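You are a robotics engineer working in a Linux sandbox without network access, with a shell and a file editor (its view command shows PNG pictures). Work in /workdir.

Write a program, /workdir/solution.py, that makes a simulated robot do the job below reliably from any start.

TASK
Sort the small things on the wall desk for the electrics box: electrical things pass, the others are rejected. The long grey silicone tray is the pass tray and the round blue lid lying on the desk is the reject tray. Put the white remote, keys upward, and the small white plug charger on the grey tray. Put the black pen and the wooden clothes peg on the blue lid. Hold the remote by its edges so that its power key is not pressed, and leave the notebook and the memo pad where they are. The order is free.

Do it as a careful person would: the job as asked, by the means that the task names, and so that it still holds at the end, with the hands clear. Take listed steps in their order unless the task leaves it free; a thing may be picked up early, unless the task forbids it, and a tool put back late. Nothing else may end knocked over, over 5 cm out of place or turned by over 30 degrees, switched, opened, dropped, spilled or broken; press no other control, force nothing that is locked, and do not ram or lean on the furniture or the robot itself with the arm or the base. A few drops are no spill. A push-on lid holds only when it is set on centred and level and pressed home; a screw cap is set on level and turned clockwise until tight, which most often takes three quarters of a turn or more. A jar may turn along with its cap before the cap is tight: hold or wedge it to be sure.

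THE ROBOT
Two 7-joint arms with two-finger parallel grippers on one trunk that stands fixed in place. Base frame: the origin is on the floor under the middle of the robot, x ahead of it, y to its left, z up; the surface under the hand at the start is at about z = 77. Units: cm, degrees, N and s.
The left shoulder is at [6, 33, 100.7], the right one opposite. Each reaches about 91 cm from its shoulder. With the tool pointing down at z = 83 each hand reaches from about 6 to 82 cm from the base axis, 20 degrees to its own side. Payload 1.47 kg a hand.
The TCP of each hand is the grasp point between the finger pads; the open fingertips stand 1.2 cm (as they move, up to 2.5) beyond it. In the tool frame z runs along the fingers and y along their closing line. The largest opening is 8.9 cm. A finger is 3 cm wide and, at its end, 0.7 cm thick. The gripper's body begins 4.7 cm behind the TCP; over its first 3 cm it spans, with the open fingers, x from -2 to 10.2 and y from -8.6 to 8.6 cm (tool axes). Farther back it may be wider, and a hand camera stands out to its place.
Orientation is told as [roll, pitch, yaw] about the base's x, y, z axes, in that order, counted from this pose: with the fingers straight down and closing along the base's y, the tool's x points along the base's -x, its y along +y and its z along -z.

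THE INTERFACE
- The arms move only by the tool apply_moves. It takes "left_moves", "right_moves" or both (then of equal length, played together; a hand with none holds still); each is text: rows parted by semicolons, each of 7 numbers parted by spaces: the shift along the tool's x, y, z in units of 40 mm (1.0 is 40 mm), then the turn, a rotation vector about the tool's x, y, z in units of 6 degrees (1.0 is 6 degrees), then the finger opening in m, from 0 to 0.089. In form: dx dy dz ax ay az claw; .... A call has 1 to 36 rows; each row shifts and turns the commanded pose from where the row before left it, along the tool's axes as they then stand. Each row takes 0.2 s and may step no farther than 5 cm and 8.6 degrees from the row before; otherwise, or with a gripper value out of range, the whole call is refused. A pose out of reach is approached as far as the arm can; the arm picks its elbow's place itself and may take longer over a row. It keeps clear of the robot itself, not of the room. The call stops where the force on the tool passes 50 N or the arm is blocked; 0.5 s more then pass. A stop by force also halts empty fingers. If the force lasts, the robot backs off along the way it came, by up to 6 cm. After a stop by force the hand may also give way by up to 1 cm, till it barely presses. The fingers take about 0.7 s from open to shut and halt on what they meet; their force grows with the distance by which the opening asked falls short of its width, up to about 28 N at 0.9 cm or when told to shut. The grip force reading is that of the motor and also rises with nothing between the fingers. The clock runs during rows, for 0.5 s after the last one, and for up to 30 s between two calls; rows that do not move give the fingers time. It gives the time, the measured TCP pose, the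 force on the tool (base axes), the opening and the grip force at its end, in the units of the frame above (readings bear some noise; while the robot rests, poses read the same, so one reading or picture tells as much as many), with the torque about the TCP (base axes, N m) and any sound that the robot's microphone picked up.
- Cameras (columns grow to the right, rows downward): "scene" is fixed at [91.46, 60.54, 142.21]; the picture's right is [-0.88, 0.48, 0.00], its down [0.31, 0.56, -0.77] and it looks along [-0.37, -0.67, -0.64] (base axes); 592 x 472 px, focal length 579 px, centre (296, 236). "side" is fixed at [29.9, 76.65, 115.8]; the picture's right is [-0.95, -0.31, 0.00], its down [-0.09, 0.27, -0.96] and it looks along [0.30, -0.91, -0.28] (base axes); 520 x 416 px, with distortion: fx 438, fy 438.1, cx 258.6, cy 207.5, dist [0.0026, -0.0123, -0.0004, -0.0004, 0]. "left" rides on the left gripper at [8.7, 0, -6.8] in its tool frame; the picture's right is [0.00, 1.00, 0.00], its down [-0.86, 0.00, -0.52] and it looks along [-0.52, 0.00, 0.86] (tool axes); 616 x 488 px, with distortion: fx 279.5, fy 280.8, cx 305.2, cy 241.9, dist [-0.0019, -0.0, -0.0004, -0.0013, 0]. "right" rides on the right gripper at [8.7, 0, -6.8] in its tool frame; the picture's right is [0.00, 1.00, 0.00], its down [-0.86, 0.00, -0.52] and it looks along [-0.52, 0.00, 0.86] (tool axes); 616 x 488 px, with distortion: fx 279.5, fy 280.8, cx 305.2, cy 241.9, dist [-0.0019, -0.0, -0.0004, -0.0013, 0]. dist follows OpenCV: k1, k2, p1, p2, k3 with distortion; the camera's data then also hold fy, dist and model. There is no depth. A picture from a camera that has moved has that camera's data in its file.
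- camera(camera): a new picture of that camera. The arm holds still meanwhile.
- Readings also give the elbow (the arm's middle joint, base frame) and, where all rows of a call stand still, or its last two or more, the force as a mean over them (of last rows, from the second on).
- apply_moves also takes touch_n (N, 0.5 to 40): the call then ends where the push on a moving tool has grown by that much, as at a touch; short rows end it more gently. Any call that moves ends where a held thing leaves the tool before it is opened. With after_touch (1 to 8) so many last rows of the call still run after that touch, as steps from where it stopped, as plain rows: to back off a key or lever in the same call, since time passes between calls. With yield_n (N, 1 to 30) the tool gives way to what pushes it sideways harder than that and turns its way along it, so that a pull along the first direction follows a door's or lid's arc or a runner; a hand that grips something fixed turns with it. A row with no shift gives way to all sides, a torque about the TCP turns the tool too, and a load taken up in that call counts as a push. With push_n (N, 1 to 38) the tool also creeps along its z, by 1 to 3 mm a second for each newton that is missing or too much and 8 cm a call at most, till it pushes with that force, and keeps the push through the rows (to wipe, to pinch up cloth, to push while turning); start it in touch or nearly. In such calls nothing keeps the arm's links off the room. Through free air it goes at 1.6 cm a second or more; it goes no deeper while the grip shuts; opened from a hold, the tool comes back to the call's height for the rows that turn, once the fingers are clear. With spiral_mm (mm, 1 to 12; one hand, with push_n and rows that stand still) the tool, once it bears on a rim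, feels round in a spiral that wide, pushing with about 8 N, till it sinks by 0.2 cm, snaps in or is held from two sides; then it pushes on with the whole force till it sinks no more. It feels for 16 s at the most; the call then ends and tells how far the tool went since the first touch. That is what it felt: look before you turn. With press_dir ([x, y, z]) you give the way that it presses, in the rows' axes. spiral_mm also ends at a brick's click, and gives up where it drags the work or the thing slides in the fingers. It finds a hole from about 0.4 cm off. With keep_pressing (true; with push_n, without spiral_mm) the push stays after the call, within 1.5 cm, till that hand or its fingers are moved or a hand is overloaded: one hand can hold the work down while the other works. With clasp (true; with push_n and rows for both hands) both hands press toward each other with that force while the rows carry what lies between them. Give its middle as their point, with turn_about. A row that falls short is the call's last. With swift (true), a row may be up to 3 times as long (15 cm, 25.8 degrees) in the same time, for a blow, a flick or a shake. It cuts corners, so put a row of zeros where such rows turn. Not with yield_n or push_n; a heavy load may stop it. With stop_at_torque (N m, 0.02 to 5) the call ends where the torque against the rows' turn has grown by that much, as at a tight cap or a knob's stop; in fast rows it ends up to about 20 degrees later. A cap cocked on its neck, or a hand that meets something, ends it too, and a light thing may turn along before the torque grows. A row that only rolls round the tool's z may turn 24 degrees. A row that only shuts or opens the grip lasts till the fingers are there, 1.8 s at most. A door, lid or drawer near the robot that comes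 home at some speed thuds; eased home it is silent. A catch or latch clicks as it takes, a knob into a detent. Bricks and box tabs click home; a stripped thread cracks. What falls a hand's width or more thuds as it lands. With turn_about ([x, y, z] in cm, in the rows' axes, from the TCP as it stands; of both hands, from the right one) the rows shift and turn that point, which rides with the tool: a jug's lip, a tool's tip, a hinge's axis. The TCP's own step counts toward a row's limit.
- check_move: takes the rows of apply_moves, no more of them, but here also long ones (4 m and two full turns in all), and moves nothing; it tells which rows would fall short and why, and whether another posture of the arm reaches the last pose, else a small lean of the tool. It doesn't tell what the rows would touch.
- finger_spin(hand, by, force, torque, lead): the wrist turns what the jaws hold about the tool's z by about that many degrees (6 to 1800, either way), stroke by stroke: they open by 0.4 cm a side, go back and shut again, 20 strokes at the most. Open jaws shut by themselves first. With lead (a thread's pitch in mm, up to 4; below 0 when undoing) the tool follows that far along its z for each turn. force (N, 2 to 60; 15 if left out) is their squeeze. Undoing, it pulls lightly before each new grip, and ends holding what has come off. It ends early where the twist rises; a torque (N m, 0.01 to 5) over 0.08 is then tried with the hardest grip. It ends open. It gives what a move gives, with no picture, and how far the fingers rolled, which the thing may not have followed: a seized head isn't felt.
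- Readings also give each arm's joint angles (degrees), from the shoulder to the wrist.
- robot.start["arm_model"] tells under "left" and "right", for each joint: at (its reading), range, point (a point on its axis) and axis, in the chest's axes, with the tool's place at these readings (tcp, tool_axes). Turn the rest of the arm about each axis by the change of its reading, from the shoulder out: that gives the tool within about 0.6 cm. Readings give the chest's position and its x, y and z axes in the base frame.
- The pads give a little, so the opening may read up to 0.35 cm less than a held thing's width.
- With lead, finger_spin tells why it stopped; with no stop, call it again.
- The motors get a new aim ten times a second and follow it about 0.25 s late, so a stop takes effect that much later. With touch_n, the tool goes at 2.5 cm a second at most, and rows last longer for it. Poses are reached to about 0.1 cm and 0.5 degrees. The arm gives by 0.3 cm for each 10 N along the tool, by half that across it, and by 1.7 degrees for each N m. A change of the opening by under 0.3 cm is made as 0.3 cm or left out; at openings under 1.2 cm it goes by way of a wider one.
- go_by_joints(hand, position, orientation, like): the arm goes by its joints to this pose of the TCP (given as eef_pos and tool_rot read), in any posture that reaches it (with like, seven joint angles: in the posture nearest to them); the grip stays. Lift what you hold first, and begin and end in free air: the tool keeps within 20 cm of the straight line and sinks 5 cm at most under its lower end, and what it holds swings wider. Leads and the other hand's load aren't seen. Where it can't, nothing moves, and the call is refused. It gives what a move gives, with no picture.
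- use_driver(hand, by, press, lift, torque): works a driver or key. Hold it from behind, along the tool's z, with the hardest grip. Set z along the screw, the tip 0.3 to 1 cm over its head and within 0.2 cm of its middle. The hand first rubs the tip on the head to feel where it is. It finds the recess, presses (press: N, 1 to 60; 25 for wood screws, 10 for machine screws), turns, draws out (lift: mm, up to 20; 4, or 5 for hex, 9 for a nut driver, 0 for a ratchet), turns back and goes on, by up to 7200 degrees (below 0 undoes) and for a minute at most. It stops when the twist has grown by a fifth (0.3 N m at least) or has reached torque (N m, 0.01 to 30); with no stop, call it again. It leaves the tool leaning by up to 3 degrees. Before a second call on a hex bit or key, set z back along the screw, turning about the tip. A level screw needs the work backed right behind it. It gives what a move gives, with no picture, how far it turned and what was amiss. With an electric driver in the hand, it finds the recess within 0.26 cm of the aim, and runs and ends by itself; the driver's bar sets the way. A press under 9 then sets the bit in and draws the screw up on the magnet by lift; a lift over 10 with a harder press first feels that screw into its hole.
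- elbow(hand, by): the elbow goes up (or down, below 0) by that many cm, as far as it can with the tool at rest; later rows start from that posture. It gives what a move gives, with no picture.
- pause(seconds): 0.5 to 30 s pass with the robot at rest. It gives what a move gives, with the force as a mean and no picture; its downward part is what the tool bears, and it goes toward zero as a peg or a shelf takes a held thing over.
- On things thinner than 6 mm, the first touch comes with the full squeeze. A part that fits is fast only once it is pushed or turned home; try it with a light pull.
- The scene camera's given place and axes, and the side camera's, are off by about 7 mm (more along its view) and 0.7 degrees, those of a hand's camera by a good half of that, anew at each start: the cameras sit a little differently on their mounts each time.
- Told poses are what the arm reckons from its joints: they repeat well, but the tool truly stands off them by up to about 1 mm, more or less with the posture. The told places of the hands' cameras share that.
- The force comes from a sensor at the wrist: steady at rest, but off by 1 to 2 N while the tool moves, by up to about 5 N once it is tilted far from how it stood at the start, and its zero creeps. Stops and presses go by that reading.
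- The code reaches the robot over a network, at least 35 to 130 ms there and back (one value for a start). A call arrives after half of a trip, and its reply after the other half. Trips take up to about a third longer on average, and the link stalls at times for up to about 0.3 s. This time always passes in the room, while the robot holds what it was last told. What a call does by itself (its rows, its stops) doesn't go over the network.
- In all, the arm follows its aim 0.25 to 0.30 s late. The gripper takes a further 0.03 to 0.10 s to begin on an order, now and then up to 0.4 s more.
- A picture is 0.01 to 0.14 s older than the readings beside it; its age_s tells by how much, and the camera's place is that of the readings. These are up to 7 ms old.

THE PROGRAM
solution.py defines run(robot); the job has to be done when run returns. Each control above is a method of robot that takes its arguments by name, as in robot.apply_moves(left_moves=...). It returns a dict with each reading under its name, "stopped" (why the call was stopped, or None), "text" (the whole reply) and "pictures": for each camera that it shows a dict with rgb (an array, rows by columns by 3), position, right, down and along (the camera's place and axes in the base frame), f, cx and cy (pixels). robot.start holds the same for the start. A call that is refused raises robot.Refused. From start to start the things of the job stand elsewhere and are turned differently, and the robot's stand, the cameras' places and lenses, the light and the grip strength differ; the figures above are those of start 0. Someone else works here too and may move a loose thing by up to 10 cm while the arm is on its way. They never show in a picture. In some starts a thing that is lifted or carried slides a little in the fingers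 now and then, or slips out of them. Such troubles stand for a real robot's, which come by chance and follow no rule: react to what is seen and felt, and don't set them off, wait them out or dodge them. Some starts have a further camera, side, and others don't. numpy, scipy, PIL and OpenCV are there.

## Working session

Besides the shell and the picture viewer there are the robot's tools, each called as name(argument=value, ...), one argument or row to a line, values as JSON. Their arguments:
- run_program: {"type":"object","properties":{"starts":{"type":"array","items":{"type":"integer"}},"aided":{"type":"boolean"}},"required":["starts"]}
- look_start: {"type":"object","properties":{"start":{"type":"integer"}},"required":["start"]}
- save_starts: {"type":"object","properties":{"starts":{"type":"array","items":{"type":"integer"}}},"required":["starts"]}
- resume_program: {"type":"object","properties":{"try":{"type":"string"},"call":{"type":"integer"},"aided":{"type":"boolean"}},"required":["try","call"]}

Start 0 reads:
clock: 0.0
left_eef_pos: [47.97, 21.11, 98.84]
left_tool_rot: [0.0, -0.1, 0.0]
left_contact_force: [0.0, 0.0, 0.0]
left_wrist_torque: [0.0, 0.0, 0.0]
left_finger_gap: 8.88
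left_grip_force: 0.1
left_joint angles: [43.0, -8.0, -25.8, 121.3, -3.8, 65.9, -161.1]
left_elbow: [8.0, 34.31, 130.41]
right_eef_pos: [43.28, -16.38, 106.12]
right_tool_rot: [0.0, 0.0, 0.0]
right_contact_force: [0.0, 0.0, 0.0]
right_wrist_torque: [0.0, 0.0, 0.0]
right_finger_gap: 8.88
right_grip_force: 0.1
right_joint angles: [65.7, -17.6, -35.7, 115.7, -10.4, 78.9, -146.8]
right_elbow: [6.79, -38.71, 129.91]
chest position: [0.0, -0.01, 100.7]
chest axes: [[1.0, 0.0004, 0.0], [-0.0004, 1.0, 0.0], [0.0, 0.0, 1.0]]
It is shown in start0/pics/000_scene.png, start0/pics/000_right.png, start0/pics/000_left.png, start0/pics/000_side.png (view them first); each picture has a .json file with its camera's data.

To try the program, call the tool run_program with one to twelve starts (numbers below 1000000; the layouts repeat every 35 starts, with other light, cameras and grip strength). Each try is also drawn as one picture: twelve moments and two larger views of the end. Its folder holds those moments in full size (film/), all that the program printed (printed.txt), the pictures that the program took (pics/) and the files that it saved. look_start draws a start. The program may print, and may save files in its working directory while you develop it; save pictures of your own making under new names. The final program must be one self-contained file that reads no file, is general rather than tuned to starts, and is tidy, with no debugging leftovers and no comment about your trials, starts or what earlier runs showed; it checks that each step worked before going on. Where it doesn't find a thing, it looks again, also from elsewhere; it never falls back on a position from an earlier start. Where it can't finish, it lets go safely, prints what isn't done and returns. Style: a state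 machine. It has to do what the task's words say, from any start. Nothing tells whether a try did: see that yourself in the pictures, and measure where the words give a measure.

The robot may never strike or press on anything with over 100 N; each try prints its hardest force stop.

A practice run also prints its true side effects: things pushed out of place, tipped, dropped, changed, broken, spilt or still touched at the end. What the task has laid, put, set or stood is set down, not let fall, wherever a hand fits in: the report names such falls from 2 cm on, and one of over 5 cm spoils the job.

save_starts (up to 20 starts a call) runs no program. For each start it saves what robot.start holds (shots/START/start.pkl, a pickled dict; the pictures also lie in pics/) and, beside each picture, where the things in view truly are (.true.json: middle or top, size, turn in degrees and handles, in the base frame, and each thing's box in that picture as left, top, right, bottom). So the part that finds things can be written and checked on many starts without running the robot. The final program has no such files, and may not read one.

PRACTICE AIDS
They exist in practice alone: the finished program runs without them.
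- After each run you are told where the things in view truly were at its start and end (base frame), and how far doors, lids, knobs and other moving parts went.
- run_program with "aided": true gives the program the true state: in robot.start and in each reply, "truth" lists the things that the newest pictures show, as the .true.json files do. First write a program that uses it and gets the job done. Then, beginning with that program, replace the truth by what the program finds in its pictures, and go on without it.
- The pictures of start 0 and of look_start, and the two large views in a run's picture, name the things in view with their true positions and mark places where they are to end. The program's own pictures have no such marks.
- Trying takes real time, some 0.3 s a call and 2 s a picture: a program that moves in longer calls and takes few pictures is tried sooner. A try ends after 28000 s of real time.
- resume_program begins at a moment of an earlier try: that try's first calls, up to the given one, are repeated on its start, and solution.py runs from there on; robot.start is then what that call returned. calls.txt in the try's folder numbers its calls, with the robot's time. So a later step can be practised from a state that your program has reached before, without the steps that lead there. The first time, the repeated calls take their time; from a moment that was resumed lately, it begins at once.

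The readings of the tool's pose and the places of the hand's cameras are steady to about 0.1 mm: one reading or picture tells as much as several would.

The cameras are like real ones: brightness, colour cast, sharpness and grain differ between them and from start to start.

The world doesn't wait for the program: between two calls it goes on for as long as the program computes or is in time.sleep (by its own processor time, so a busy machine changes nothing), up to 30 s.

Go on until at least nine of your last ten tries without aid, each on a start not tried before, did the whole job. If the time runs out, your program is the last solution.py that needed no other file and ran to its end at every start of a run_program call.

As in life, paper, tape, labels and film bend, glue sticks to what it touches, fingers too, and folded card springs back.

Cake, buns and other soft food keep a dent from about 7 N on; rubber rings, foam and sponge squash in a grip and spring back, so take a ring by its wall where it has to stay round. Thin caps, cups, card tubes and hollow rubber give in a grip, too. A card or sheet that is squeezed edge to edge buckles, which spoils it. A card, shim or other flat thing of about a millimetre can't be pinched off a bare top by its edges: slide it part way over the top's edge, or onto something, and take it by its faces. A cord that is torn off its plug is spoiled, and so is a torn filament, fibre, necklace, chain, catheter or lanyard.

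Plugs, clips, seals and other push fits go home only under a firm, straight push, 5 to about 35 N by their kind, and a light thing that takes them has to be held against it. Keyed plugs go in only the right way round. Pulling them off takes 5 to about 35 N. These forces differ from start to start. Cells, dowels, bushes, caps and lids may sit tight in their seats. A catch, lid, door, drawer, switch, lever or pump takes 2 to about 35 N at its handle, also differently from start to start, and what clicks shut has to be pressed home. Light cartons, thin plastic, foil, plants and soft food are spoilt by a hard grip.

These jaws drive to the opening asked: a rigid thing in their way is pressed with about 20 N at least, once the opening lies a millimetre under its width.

```bash
cd /workdir; ls -laR . | head -50; for f in start0/pics/*.json; do echo $f; cat $f; echo; done; nproc; free -g; python3 -c "import cv2,scipy,numpy,sys;print(cv2.__version__,scipy.__version__,numpy.__version__,sys.version)"; pip list 2>/dev/null
```

```text
.:
total 16
drwxr-xr-x  4 agent agent 4096 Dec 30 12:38 .
drwxr-xr-x 22 root  root  4096 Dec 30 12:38 ..
drwxr-xr-x  2 agent agent 4096 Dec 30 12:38 pics
drwxr-xr-x  3 agent agent 4096 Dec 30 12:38 start0

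./pics:
total 8
drwxr-xr-x 2 agent agent 4096 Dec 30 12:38 .
drwxr-xr-x 4 agent agent 4096 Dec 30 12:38 ..

./start0:
total 12
drwxr-xr-x 3 agent agent 4096 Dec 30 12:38 .
drwxr-xr-x 4 agent agent 4096 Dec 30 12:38 ..
drwxr-xr-x 2 agent agent 4096 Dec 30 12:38 pics

./start0/pics:
total 1452
drwxr-xr-x 2 agent agent   4096 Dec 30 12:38 .
drwxr-xr-x 3 agent agent   4096 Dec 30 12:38 ..
-rw-r--r-- 1 agent agent    272 Jan  1  1970 000_left.json
-rw-r--r-- 1 agent agent 416671 Jan  1  1970 000_left.png
-rw-r--r-- 1 agent agent    271 Jan  1  1970 000_right.json
-rw-r--r-- 1 agent agent 436801 Jan  1  1970 000_right.png
-rw-r--r-- 1 agent agent    195 Jan  1  1970 000_scene.json
-rw-r--r-- 1 agent agent 357422 Jan  1  1970 000_scene.png
-rw-r--r-- 1 agent agent    274 Jan  1  1970 000_side.json
-rw-r--r-- 1 agent agent 242653 Jan  1  1970 000_side.png
start0/pics/000_left.json
{"position": [39.27, 21.16, 105.63], "right": [-0.0018, 1.0, -0.0006], "down": [0.8542, 0.0018, 0.5198], "along": [0.5198, 0.0005, -0.8542], "f": 279.5, "cx": 305.2, "cy": 241.9, "fy": 280.8, "dist": [-0.0019, -0.0, -0.0004, -0.0013, 0], "model": "radial", "age_s": 0.124}
start0/pics/000_right.json
{"position": [34.56, -16.39, 112.9], "right": [-0.0023, 1.0, 0.0005], "down": [0.8556, 0.0018, 0.5177], "along": [0.5177, 0.0016, -0.8556], "f": 279.5, "cx": 305.2, "cy": 241.9, "fy": 280.8, "dist": [-0.0019, -0.0, -0.0004, -0.0013, 0], "model": "radial", "age_s": 0.109}
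start0/pics/000_scene.json
{"position": [91.46, 60.54, 142.21], "right": [-0.8786, 0.4776, 0.0], "down": [0.3065, 0.5637, -0.767], "along": [-0.3664, -0.6739, -0.6416], "f": 579.2, "cx": 296.0, "cy": 236.0, "age_s": 0.135}
start0/pics/000_side.json
{"position": [29.9, 76.65, 115.8], "right": [-0.9499, -0.3126, 0.0], "down": [-0.0888, 0.2697, -0.9588], "along": [0.2998, -0.9108, -0.2839], "f": 438.0, "cx": 258.6, "cy": 207.5, "fy": 438.1, "dist": [0.0026, -0.0123, -0.0004, -0.0004, 0], "model": "radial", "age_s": 0.14}
2
               total        used        free      shared  buff/cache   available
Mem:               3           0           3           0           0           3
Swap:              0           0           0
4.12.0 1.16.1 2.3.5 3.13.15 (main, Aug  5 2026, 12:25:43) [GCC 15.3.0]
```

View /workdir/start0/pics/000_scene.png

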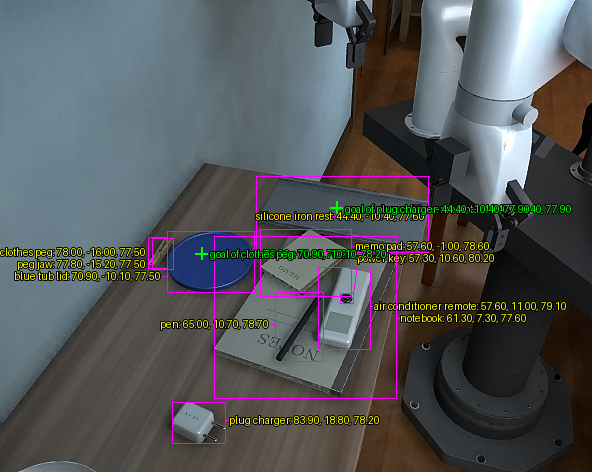

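View /workdir/start0/pics/000_right.png

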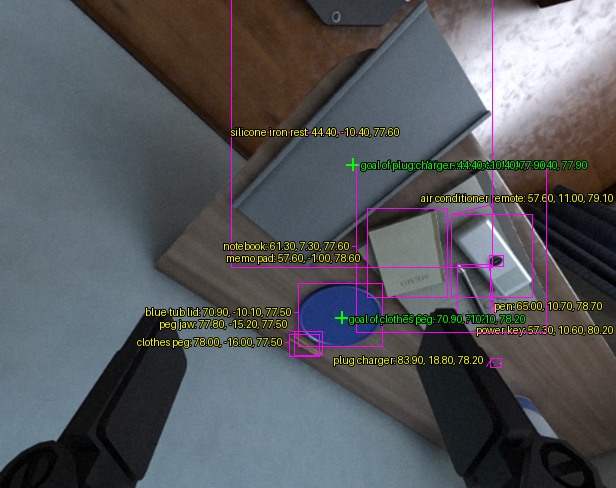

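View /workdir/start0/pics/000_left.png

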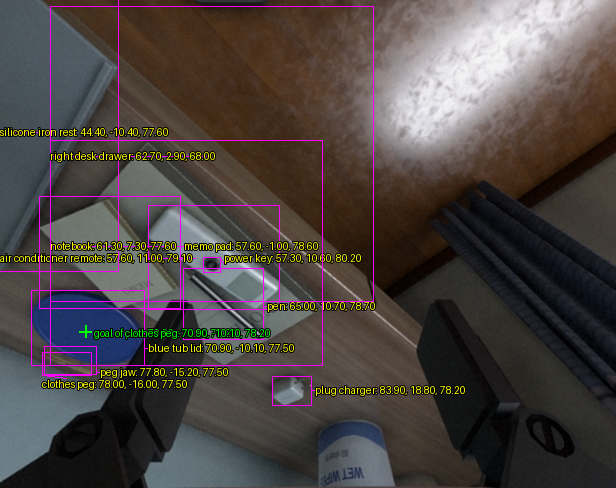

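View /workdir/start0/pics/000_side.png

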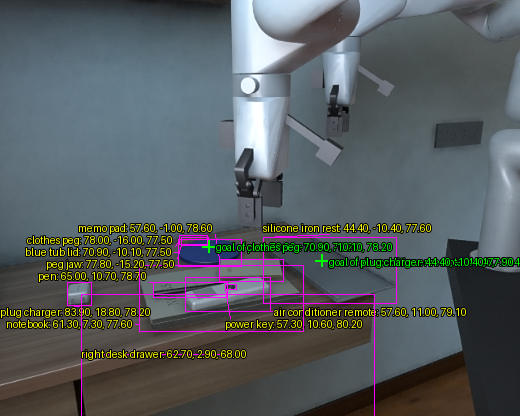

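save_starts(
  starts=[0,1,2,3,4,5,6,7,8,9,10,11,12,13,14,15,16,17,18,19],
)

```text
shots/0: start.pkl, pics/000_scene.true.json, pics/000_right.true.json, pics/000_left.true.json, pics/000_side.true.json
shots/1: start.pkl, pics/000_scene.true.json, pics/000_right.true.json, pics/000_left.true.json, pics/000_side.true.json
shots/2: start.pkl, pics/000_scene.true.json, pics/000_right.true.json, pics/000_left.true.json, pics/000_side.true.json
shots/3: start.pkl, pics/000_scene.true.json, pics/000_right.true.json, pics/000_left.true.json, pics/000_side.true.json
shots/4: start.pkl, pics/000_scene.true.json, pics/000_right.true.json, pics/000_left.true.json, pics/000_side.true.json
shots/5: start.pkl, pics/000_scene.true.json, pics/000_right.true.json, pics/000_left.true.json, pics/000_side.true.json
shots/6: start.pkl, pics/000_scene.true.json, pics/000_right.true.json, pics/000_left.true.json, pics/000_side.true.json
shots/7: start.pkl, pics/000_scene.true.json, pics/000_right.true.json, pics/000_left.true.json, pics/000_side.true.json
shots/8: start.pkl, pics/000_scene.true.json, pics/000_right.true.json, pics/000_left.true.json, pics/000_side.true.json
shots/9: start.pkl, pics/000_scene.true.json, pics/000_right.true.json, pics/000_left.true.json, pics/000_side.true.json
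shots/10: start.pkl, pics/000_scene.true.json, pics/000_right.true.json, pics/000_left.true.json, pics/000_side.true.json
shots/11: start.pkl, pics/000_scene.true.json, pics/000_right.true.json, pics/000_left.true.json, pics/000_side.true.json
shots/12: start.pkl, pics/000_scene.true.json, pics/000_right.true.json, pics/000_left.true.json, pics/000_side.true.json
shots/13: start.pkl, pics/000_scene.true.json, pics/000_right.true.json, pics/000_left.true.json, pics/000_side.true.json
shots/14: start.pkl, pics/000_scene.true.json, pics/000_right.true.json, pics/000_left.true.json, pics/000_side.true.json
shots/15: start.pkl, pics/000_scene.true.json, pics/000_right.true.json, pics/000_left.true.json, pics/000_side.true.json
shots/16: start.pkl, pics/000_scene.true.json, pics/000_right.true.json, pics/000_left.true.json, pics/000_side.true.json
shots/17: start.pkl, pics/000_scene.true.json, pics/000_right.true.json, pics/000_left.true.json, pics/000_side.true.json
shots/18: start.pkl, pics/000_scene.true.json, pics/000_right.true.json, pics/000_left.true.json, pics/000_side.true.json
shots/19: start.pkl, pics/000_scene.true.json, pics/000_right.true.json, pics/000_left.true.json, pics/000_side.true.json
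```

```bash
cd /workdir; ls shots/0 shots/0/pics; cat shots/0/pics/000_scene.true.json; echo; python3 -c "
import pickle
s=pickle.load(open('shots/0/start.pkl','rb'))
for k,v in s.items():
    if k=='pictures':
        for c,p in v.items(): print(c,{a:(b if a!='rgb' else b.shape) for a,b in p.items()})
    else: print(k,repr(v))
"
```

```text
shots/0:
pics
start.pkl

shots/0/pics:
000_left.json
000_left.png
000_left.true.json
000_right.json
000_right.png
000_right.true.json
000_scene.json
000_scene.png
000_scene.true.json
000_side.json
000_side.png
000_side.true.json
{"time_s": 0.0, "things": [{"name": "air conditioner remote", "centre": [57.6, 11.0, 79.1], "size": [4.8, 15.0, 1.9], "yaw": -45.0, "tilt": 0, "foot_top_z": [78.2, 80.1], "box": [318, 267, 370, 349]}, {"name": "silicone iron rest", "centre": [44.4, -10.4, 77.6], "size": [14.0, 29.6, 1.2], "yaw": 45.0, "tilt": 0, "foot_top_z": [77.0, 78.2], "box": [256, 176, 428, 252]}, {"name": "pen", "centre": [65.0, 10.7, 78.7], "size": [1.0, 14.0, 1.0], "yaw": -55.0, "tilt": 0, "foot_top_z": [78.2, 79.1], "box": [275, 292, 323, 361]}, {"name": "blue tub lid", "centre": [70.9, -10.1, 77.5], "size": [14.6, 14.6, 1.0], "yaw": -45.0, "tilt": 0, "foot_top_z": [77.0, 77.9], "box": [167, 231, 254, 292]}, {"name": "clothes peg", "centre": [78.0, -16.0, 77.5], "size": [7.2, 0.6, 1.0], "yaw": 47.0, "tilt": 0, "foot_top_z": [77.0, 78.0], "box": [148, 237, 167, 268]}, {"name": "plug charger", "centre": [83.9, 18.8, 78.2], "size": [6.2, 3.6, 2.4], "yaw": 126.0, "tilt": 0, "foot_top_z": [77.0, 79.4], "box": [172, 402, 225, 443]}, {"name": "power key", "centre": [57.3, 10.6, 80.2], "handles": [[57.3, 10.6, 80.4]], "moves": "slides", "axis": [0.0, 0.0, -1.0], "now": -0.0, "shut_open": [0.0, 0.2], "box": [340, 293, 353, 303]}, {"name":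 "notebook", "centre": [61.3, 7.3, 77.6], "size": [19.0, 27.0, 1.2], "yaw": -51.0, "tilt": 0, "foot_top_z": [77.0, 78.2], "box": [214, 236, 396, 398]}, {"name": "memo pad", "centre": [57.6, -1.0, 78.6], "size": [9.0, 12.5, 0.8], "yaw": -69.0, "tilt": 0, "foot_top_z": [78.2, 79.0], "box": [260, 229, 351, 296]}, {"name": "right desk drawer", "centre": [62.7, 2.9, 68.0], "handles": [[53.3, 12.3, 63.2]], "moves": "slides", "axis": [-0.71, 0.71, 0.0], "now": 0.0, "shut_open": [0.0, 28.0]}, {"name": "peg jaw", "centre": [77.8, -15.2, 77.5], "moves": "turns", "axis": [0.0, 0.0, 1.0], "pivot": [77.8, -15.8, 77.5], "now": -0.0, "shut_open": [0.0, 15.0], "box": [152, 238, 173, 269]}]}
stopped None
text 'clock: 0.0\nleft_eef_pos: [47.97, 21.11, 98.84]\nleft_tool_rot: [0.0, -0.1, 0.0]\nleft_contact_force: [0.0, 0.0, 0.0]\nleft_wrist_torque: [0.0, 0.0, 0.0]\nleft_finger_gap: 8.88\nleft_grip_force: 0.1\nleft_joint angles: [43.0, -8.0, -25.8, 121.3, -3.8, 65.9, -161.1]\nleft_elbow: [8.0, 34.31, 130.41]\nright_eef_pos: [43.28, -16.38, 106.12]\nright_tool_rot: [0.0, 0.0, 0.0]\nright_contact_force: [0.0, 0.0, 0.0]\nright_wrist_torque: [0.0, 0.0, 0.0]\nright_finger_gap: 8.88\nright_grip_force: 0.1\nright_joint angles: [65.7, -17.6, -35.7, 115.7, -10.4, 78.9, -146.8]\nright_elbow: [6.79, -38.71, 129.91]\nchest position: [0.0, -0.01, 100.7]\nchest axes: [[1.0, 0.0004, 0.0], [-0.0004, 1.0, 0.0], [0.0, 0.0, 1.0]]'
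clock 0.0
left_eef_pos [47.97, 21.11, 98.84]
left_tool_rot [0.0, -0.1, 0.0]
left_contact_force [0.0, 0.0, 0.0]
left_wrist_torque [0.0, 0.0, 0.0]
left_finger_gap 8.88
left_grip_force 0.1
left_joint angles [43.0, -8.0, -25.8, 121.3, -3.8, 65.9, -161.1]
left_elbow [8.0, 34.31, 130.41]
right_eef_pos [43.28, -16.38, 106.12]
right_tool_rot [0.0, 0.0, 0.0]
right_contact_force [0.0, 0.0, 0.0]
right_wrist_torque [0.0, 0.0, 0.0]
right_finger_gap 8.88
right_grip_force 0.1
right_joint angles [65.7, -17.6, -35.7, 115.7, -10.4, 78.9, -146.8]
right_elbow [6.79, -38.71, 129.91]
chest position [0.0, -0.01, 100.7]
chest axes [[1.0, 0.0004, 0.0], [-0.0004, 1.0, 0.0], [0.0, 0.0, 1.0]]
scene {'position': array([ 91.46,  60.54, 142.21]), 'right': array([-0.8786,  0.4776,  0.    ]), 'down': array([ 0.3065,  0.5637, -0.767 ]), 'along': array([-0.3664, -0.6739, -0.6416]), 'f': 579.2, 'cx': 296.0, 'cy': 236.0, 'age_s': 0.135, 'rgb': (472, 592, 3)}
right {'position': array([ 34.56, -16.39, 112.9 ]), 'right': array([-2.3e-03,  1.0e+00,  5.0e-04]), 'down': array([0.8556, 0.0018, 0.5177]), 'along': array([ 0.5177,  0.0016, -0.8556]), 'f': 279.5, 'cx': 305.2, 'cy': 241.9, 'fy': 280.8, 'dist': array([-0.0019, -0.    , -0.0004, -0.0013,  0.    ]), 'model': 'radial', 'age_s': 0.109, 'rgb': (488, 616, 3)}
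left {'position': array([ 39.27,  21.16, 105.63]), 'right': array([-1.8e-03,  1.0e+00, -6.0e-04]), 'down': array([0.8542, 0.0018, 0.5198]), 'along': array([ 5.198e-01,  5.000e-04, -8.542e-01]), 'f': 279.5, 'cx': 305.2, 'cy': 241.9, 'fy': 280.8, 'dist': array([-0.0019, -0.    , -0.0004, -0.0013,  0.    ]), 'model': 'radial', 'age_s': 0.124, 'rgb': (488, 616, 3)}
side {'position': array([ 29.9 ,  76.65, 115.8 ]), 'right': array([-0.9499, -0.3126,  0.    ]), 'down': array([-0.0888,  0.2697, -0.9588]), 'along': array([ 0.2998, -0.9108, -0.2839]), 'f': 438.0, 'cx': 258.6, 'cy': 207.5, 'fy': 438.1, 'dist': array([ 0.0026, -0.0123, -0.0004, -0.0004,  0.    ]), 'model': 'radial', 'age_s': 0.14, 'rgb': (416, 520, 3)}
arm_model {'left': {'at': [43.01, -8.01, -25.85, 121.27, -3.81, 65.87, -161.1], 'range': [[-175.0, 175.0], [-116.0, 118.0], [-175.0, 175.0], [-3.0, 181.0], [-175.0, 175.0], [-95.0, 178.0], [-175.0, 175.0]], 'point': [[6.0, 33.0, 0.0], [6.0, 33.0, 0.0], [3.01, 35.79, 29.01], [8.0, 34.27, 29.67], [40.73, 23.58, 22.8], [40.73, 23.58, 22.8], [47.94, 21.11, 13.12]], 'axis': [[0.0, 0.0, -1.0], [0.6821, 0.7312, 0.0], [0.1019, -0.0951, -0.9902], [0.2982, 0.9526, -0.0608], [-0.8641, 0.2964, 0.4068], [0.3244, 0.9459, -0.0001], [-0.0021, 0.0008, 1.0]], 'slides': [False, False, False, False, False, False, False], 'tcp': [47.98, 21.1, -1.86], 'tool_axes': [[-1.0, 0.0006, -0.0021], [0.0006, 1.0, -0.0008], [0.0021, -0.0008, -1.0]]}, 'right': {'at': [65.66, -17.64, -35.73, 115.75, -10.36, 78.9, -146.75], 'range': [[-175.0, 175.0], [-116.0, 118.0], [-175.0, 175.0], [-3.0, 181.0], [-175.0, 175.0], [-95.0, 178.0], [-175.0, 175.0]], 'point': [[6.0, -33.0, 0.0], [6.0, -33.0, 0.0], [2.34, -41.09, 27.92], [6.81, -38.65, 29.21], [36.91, -20.59, 30.1], [36.91, -20.59, 30.1], [43.27, -16.42,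 20.41]], 'axis': [[0.0, 0.0, 1.0], [-0.9111, 0.4122, 0.0], [-0.1249, -0.2761, 0.953], [-0.5102, 0.8417, 0.177], [0.8207, 0.5379, -0.1924], [-0.5481, 0.8364, 0.0005], [-0.0001, 0.0006, -1.0]], 'slides': [False, False, False, False, False, False, False], 'tcp': [43.26, -16.41, 5.43], 'tool_axes': [[-1.0, 0.0002, 0.0001], [0.0002, 1.0, 0.0006], [-0.0001, 0.0006, -1.0]]}}
```

```bash
cd /workdir; mkdir -p dev; cat > dev/mont.py <<'E'
import pickle,sys,numpy as np,cv2
def load(i): return pickle.load(open(f'/workdir/shots/{i}/start.pkl','rb'))
def mont(ims,cols,out,labels=None):
    h=max(i.shape[0] for i in ims);w=max(i.shape[1] for i in ims)
    rows=(len(ims)+cols-1)//cols
    M=np.zeros((rows*h,cols*w,3),np.uint8)
    for k,i in enumerate(ims):
        i=np.ascontiguousarray(i).copy()
        if labels: cv2.putText(i,str(labels[k]),(4,18),0,.6,(255,255,0),2)
        M[k//cols*h:k//cols*h+i.shape[0],k%cols*w:k%cols*w+i.shape[1]]=i
    cv2.imwrite(out,M[...,::-1])
if __name__=='__main__':
    cam=sys.argv[1];ids=[int(a) for a in sys.argv[2:]]
    mont([load(i)['pictures'][cam]['rgb'] for i in ids],3,'/workdir/dev/m.png',ids)
E
python3 dev/mont.py scene 0 1 2 3 4 5 6 7 8; cp dev/m.png dev/m1.png;python3 dev/mont.py scene 9 10 11 12 13 14 15 16 17; cp dev/m.png dev/m2.png
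```

```text
(no output)
```

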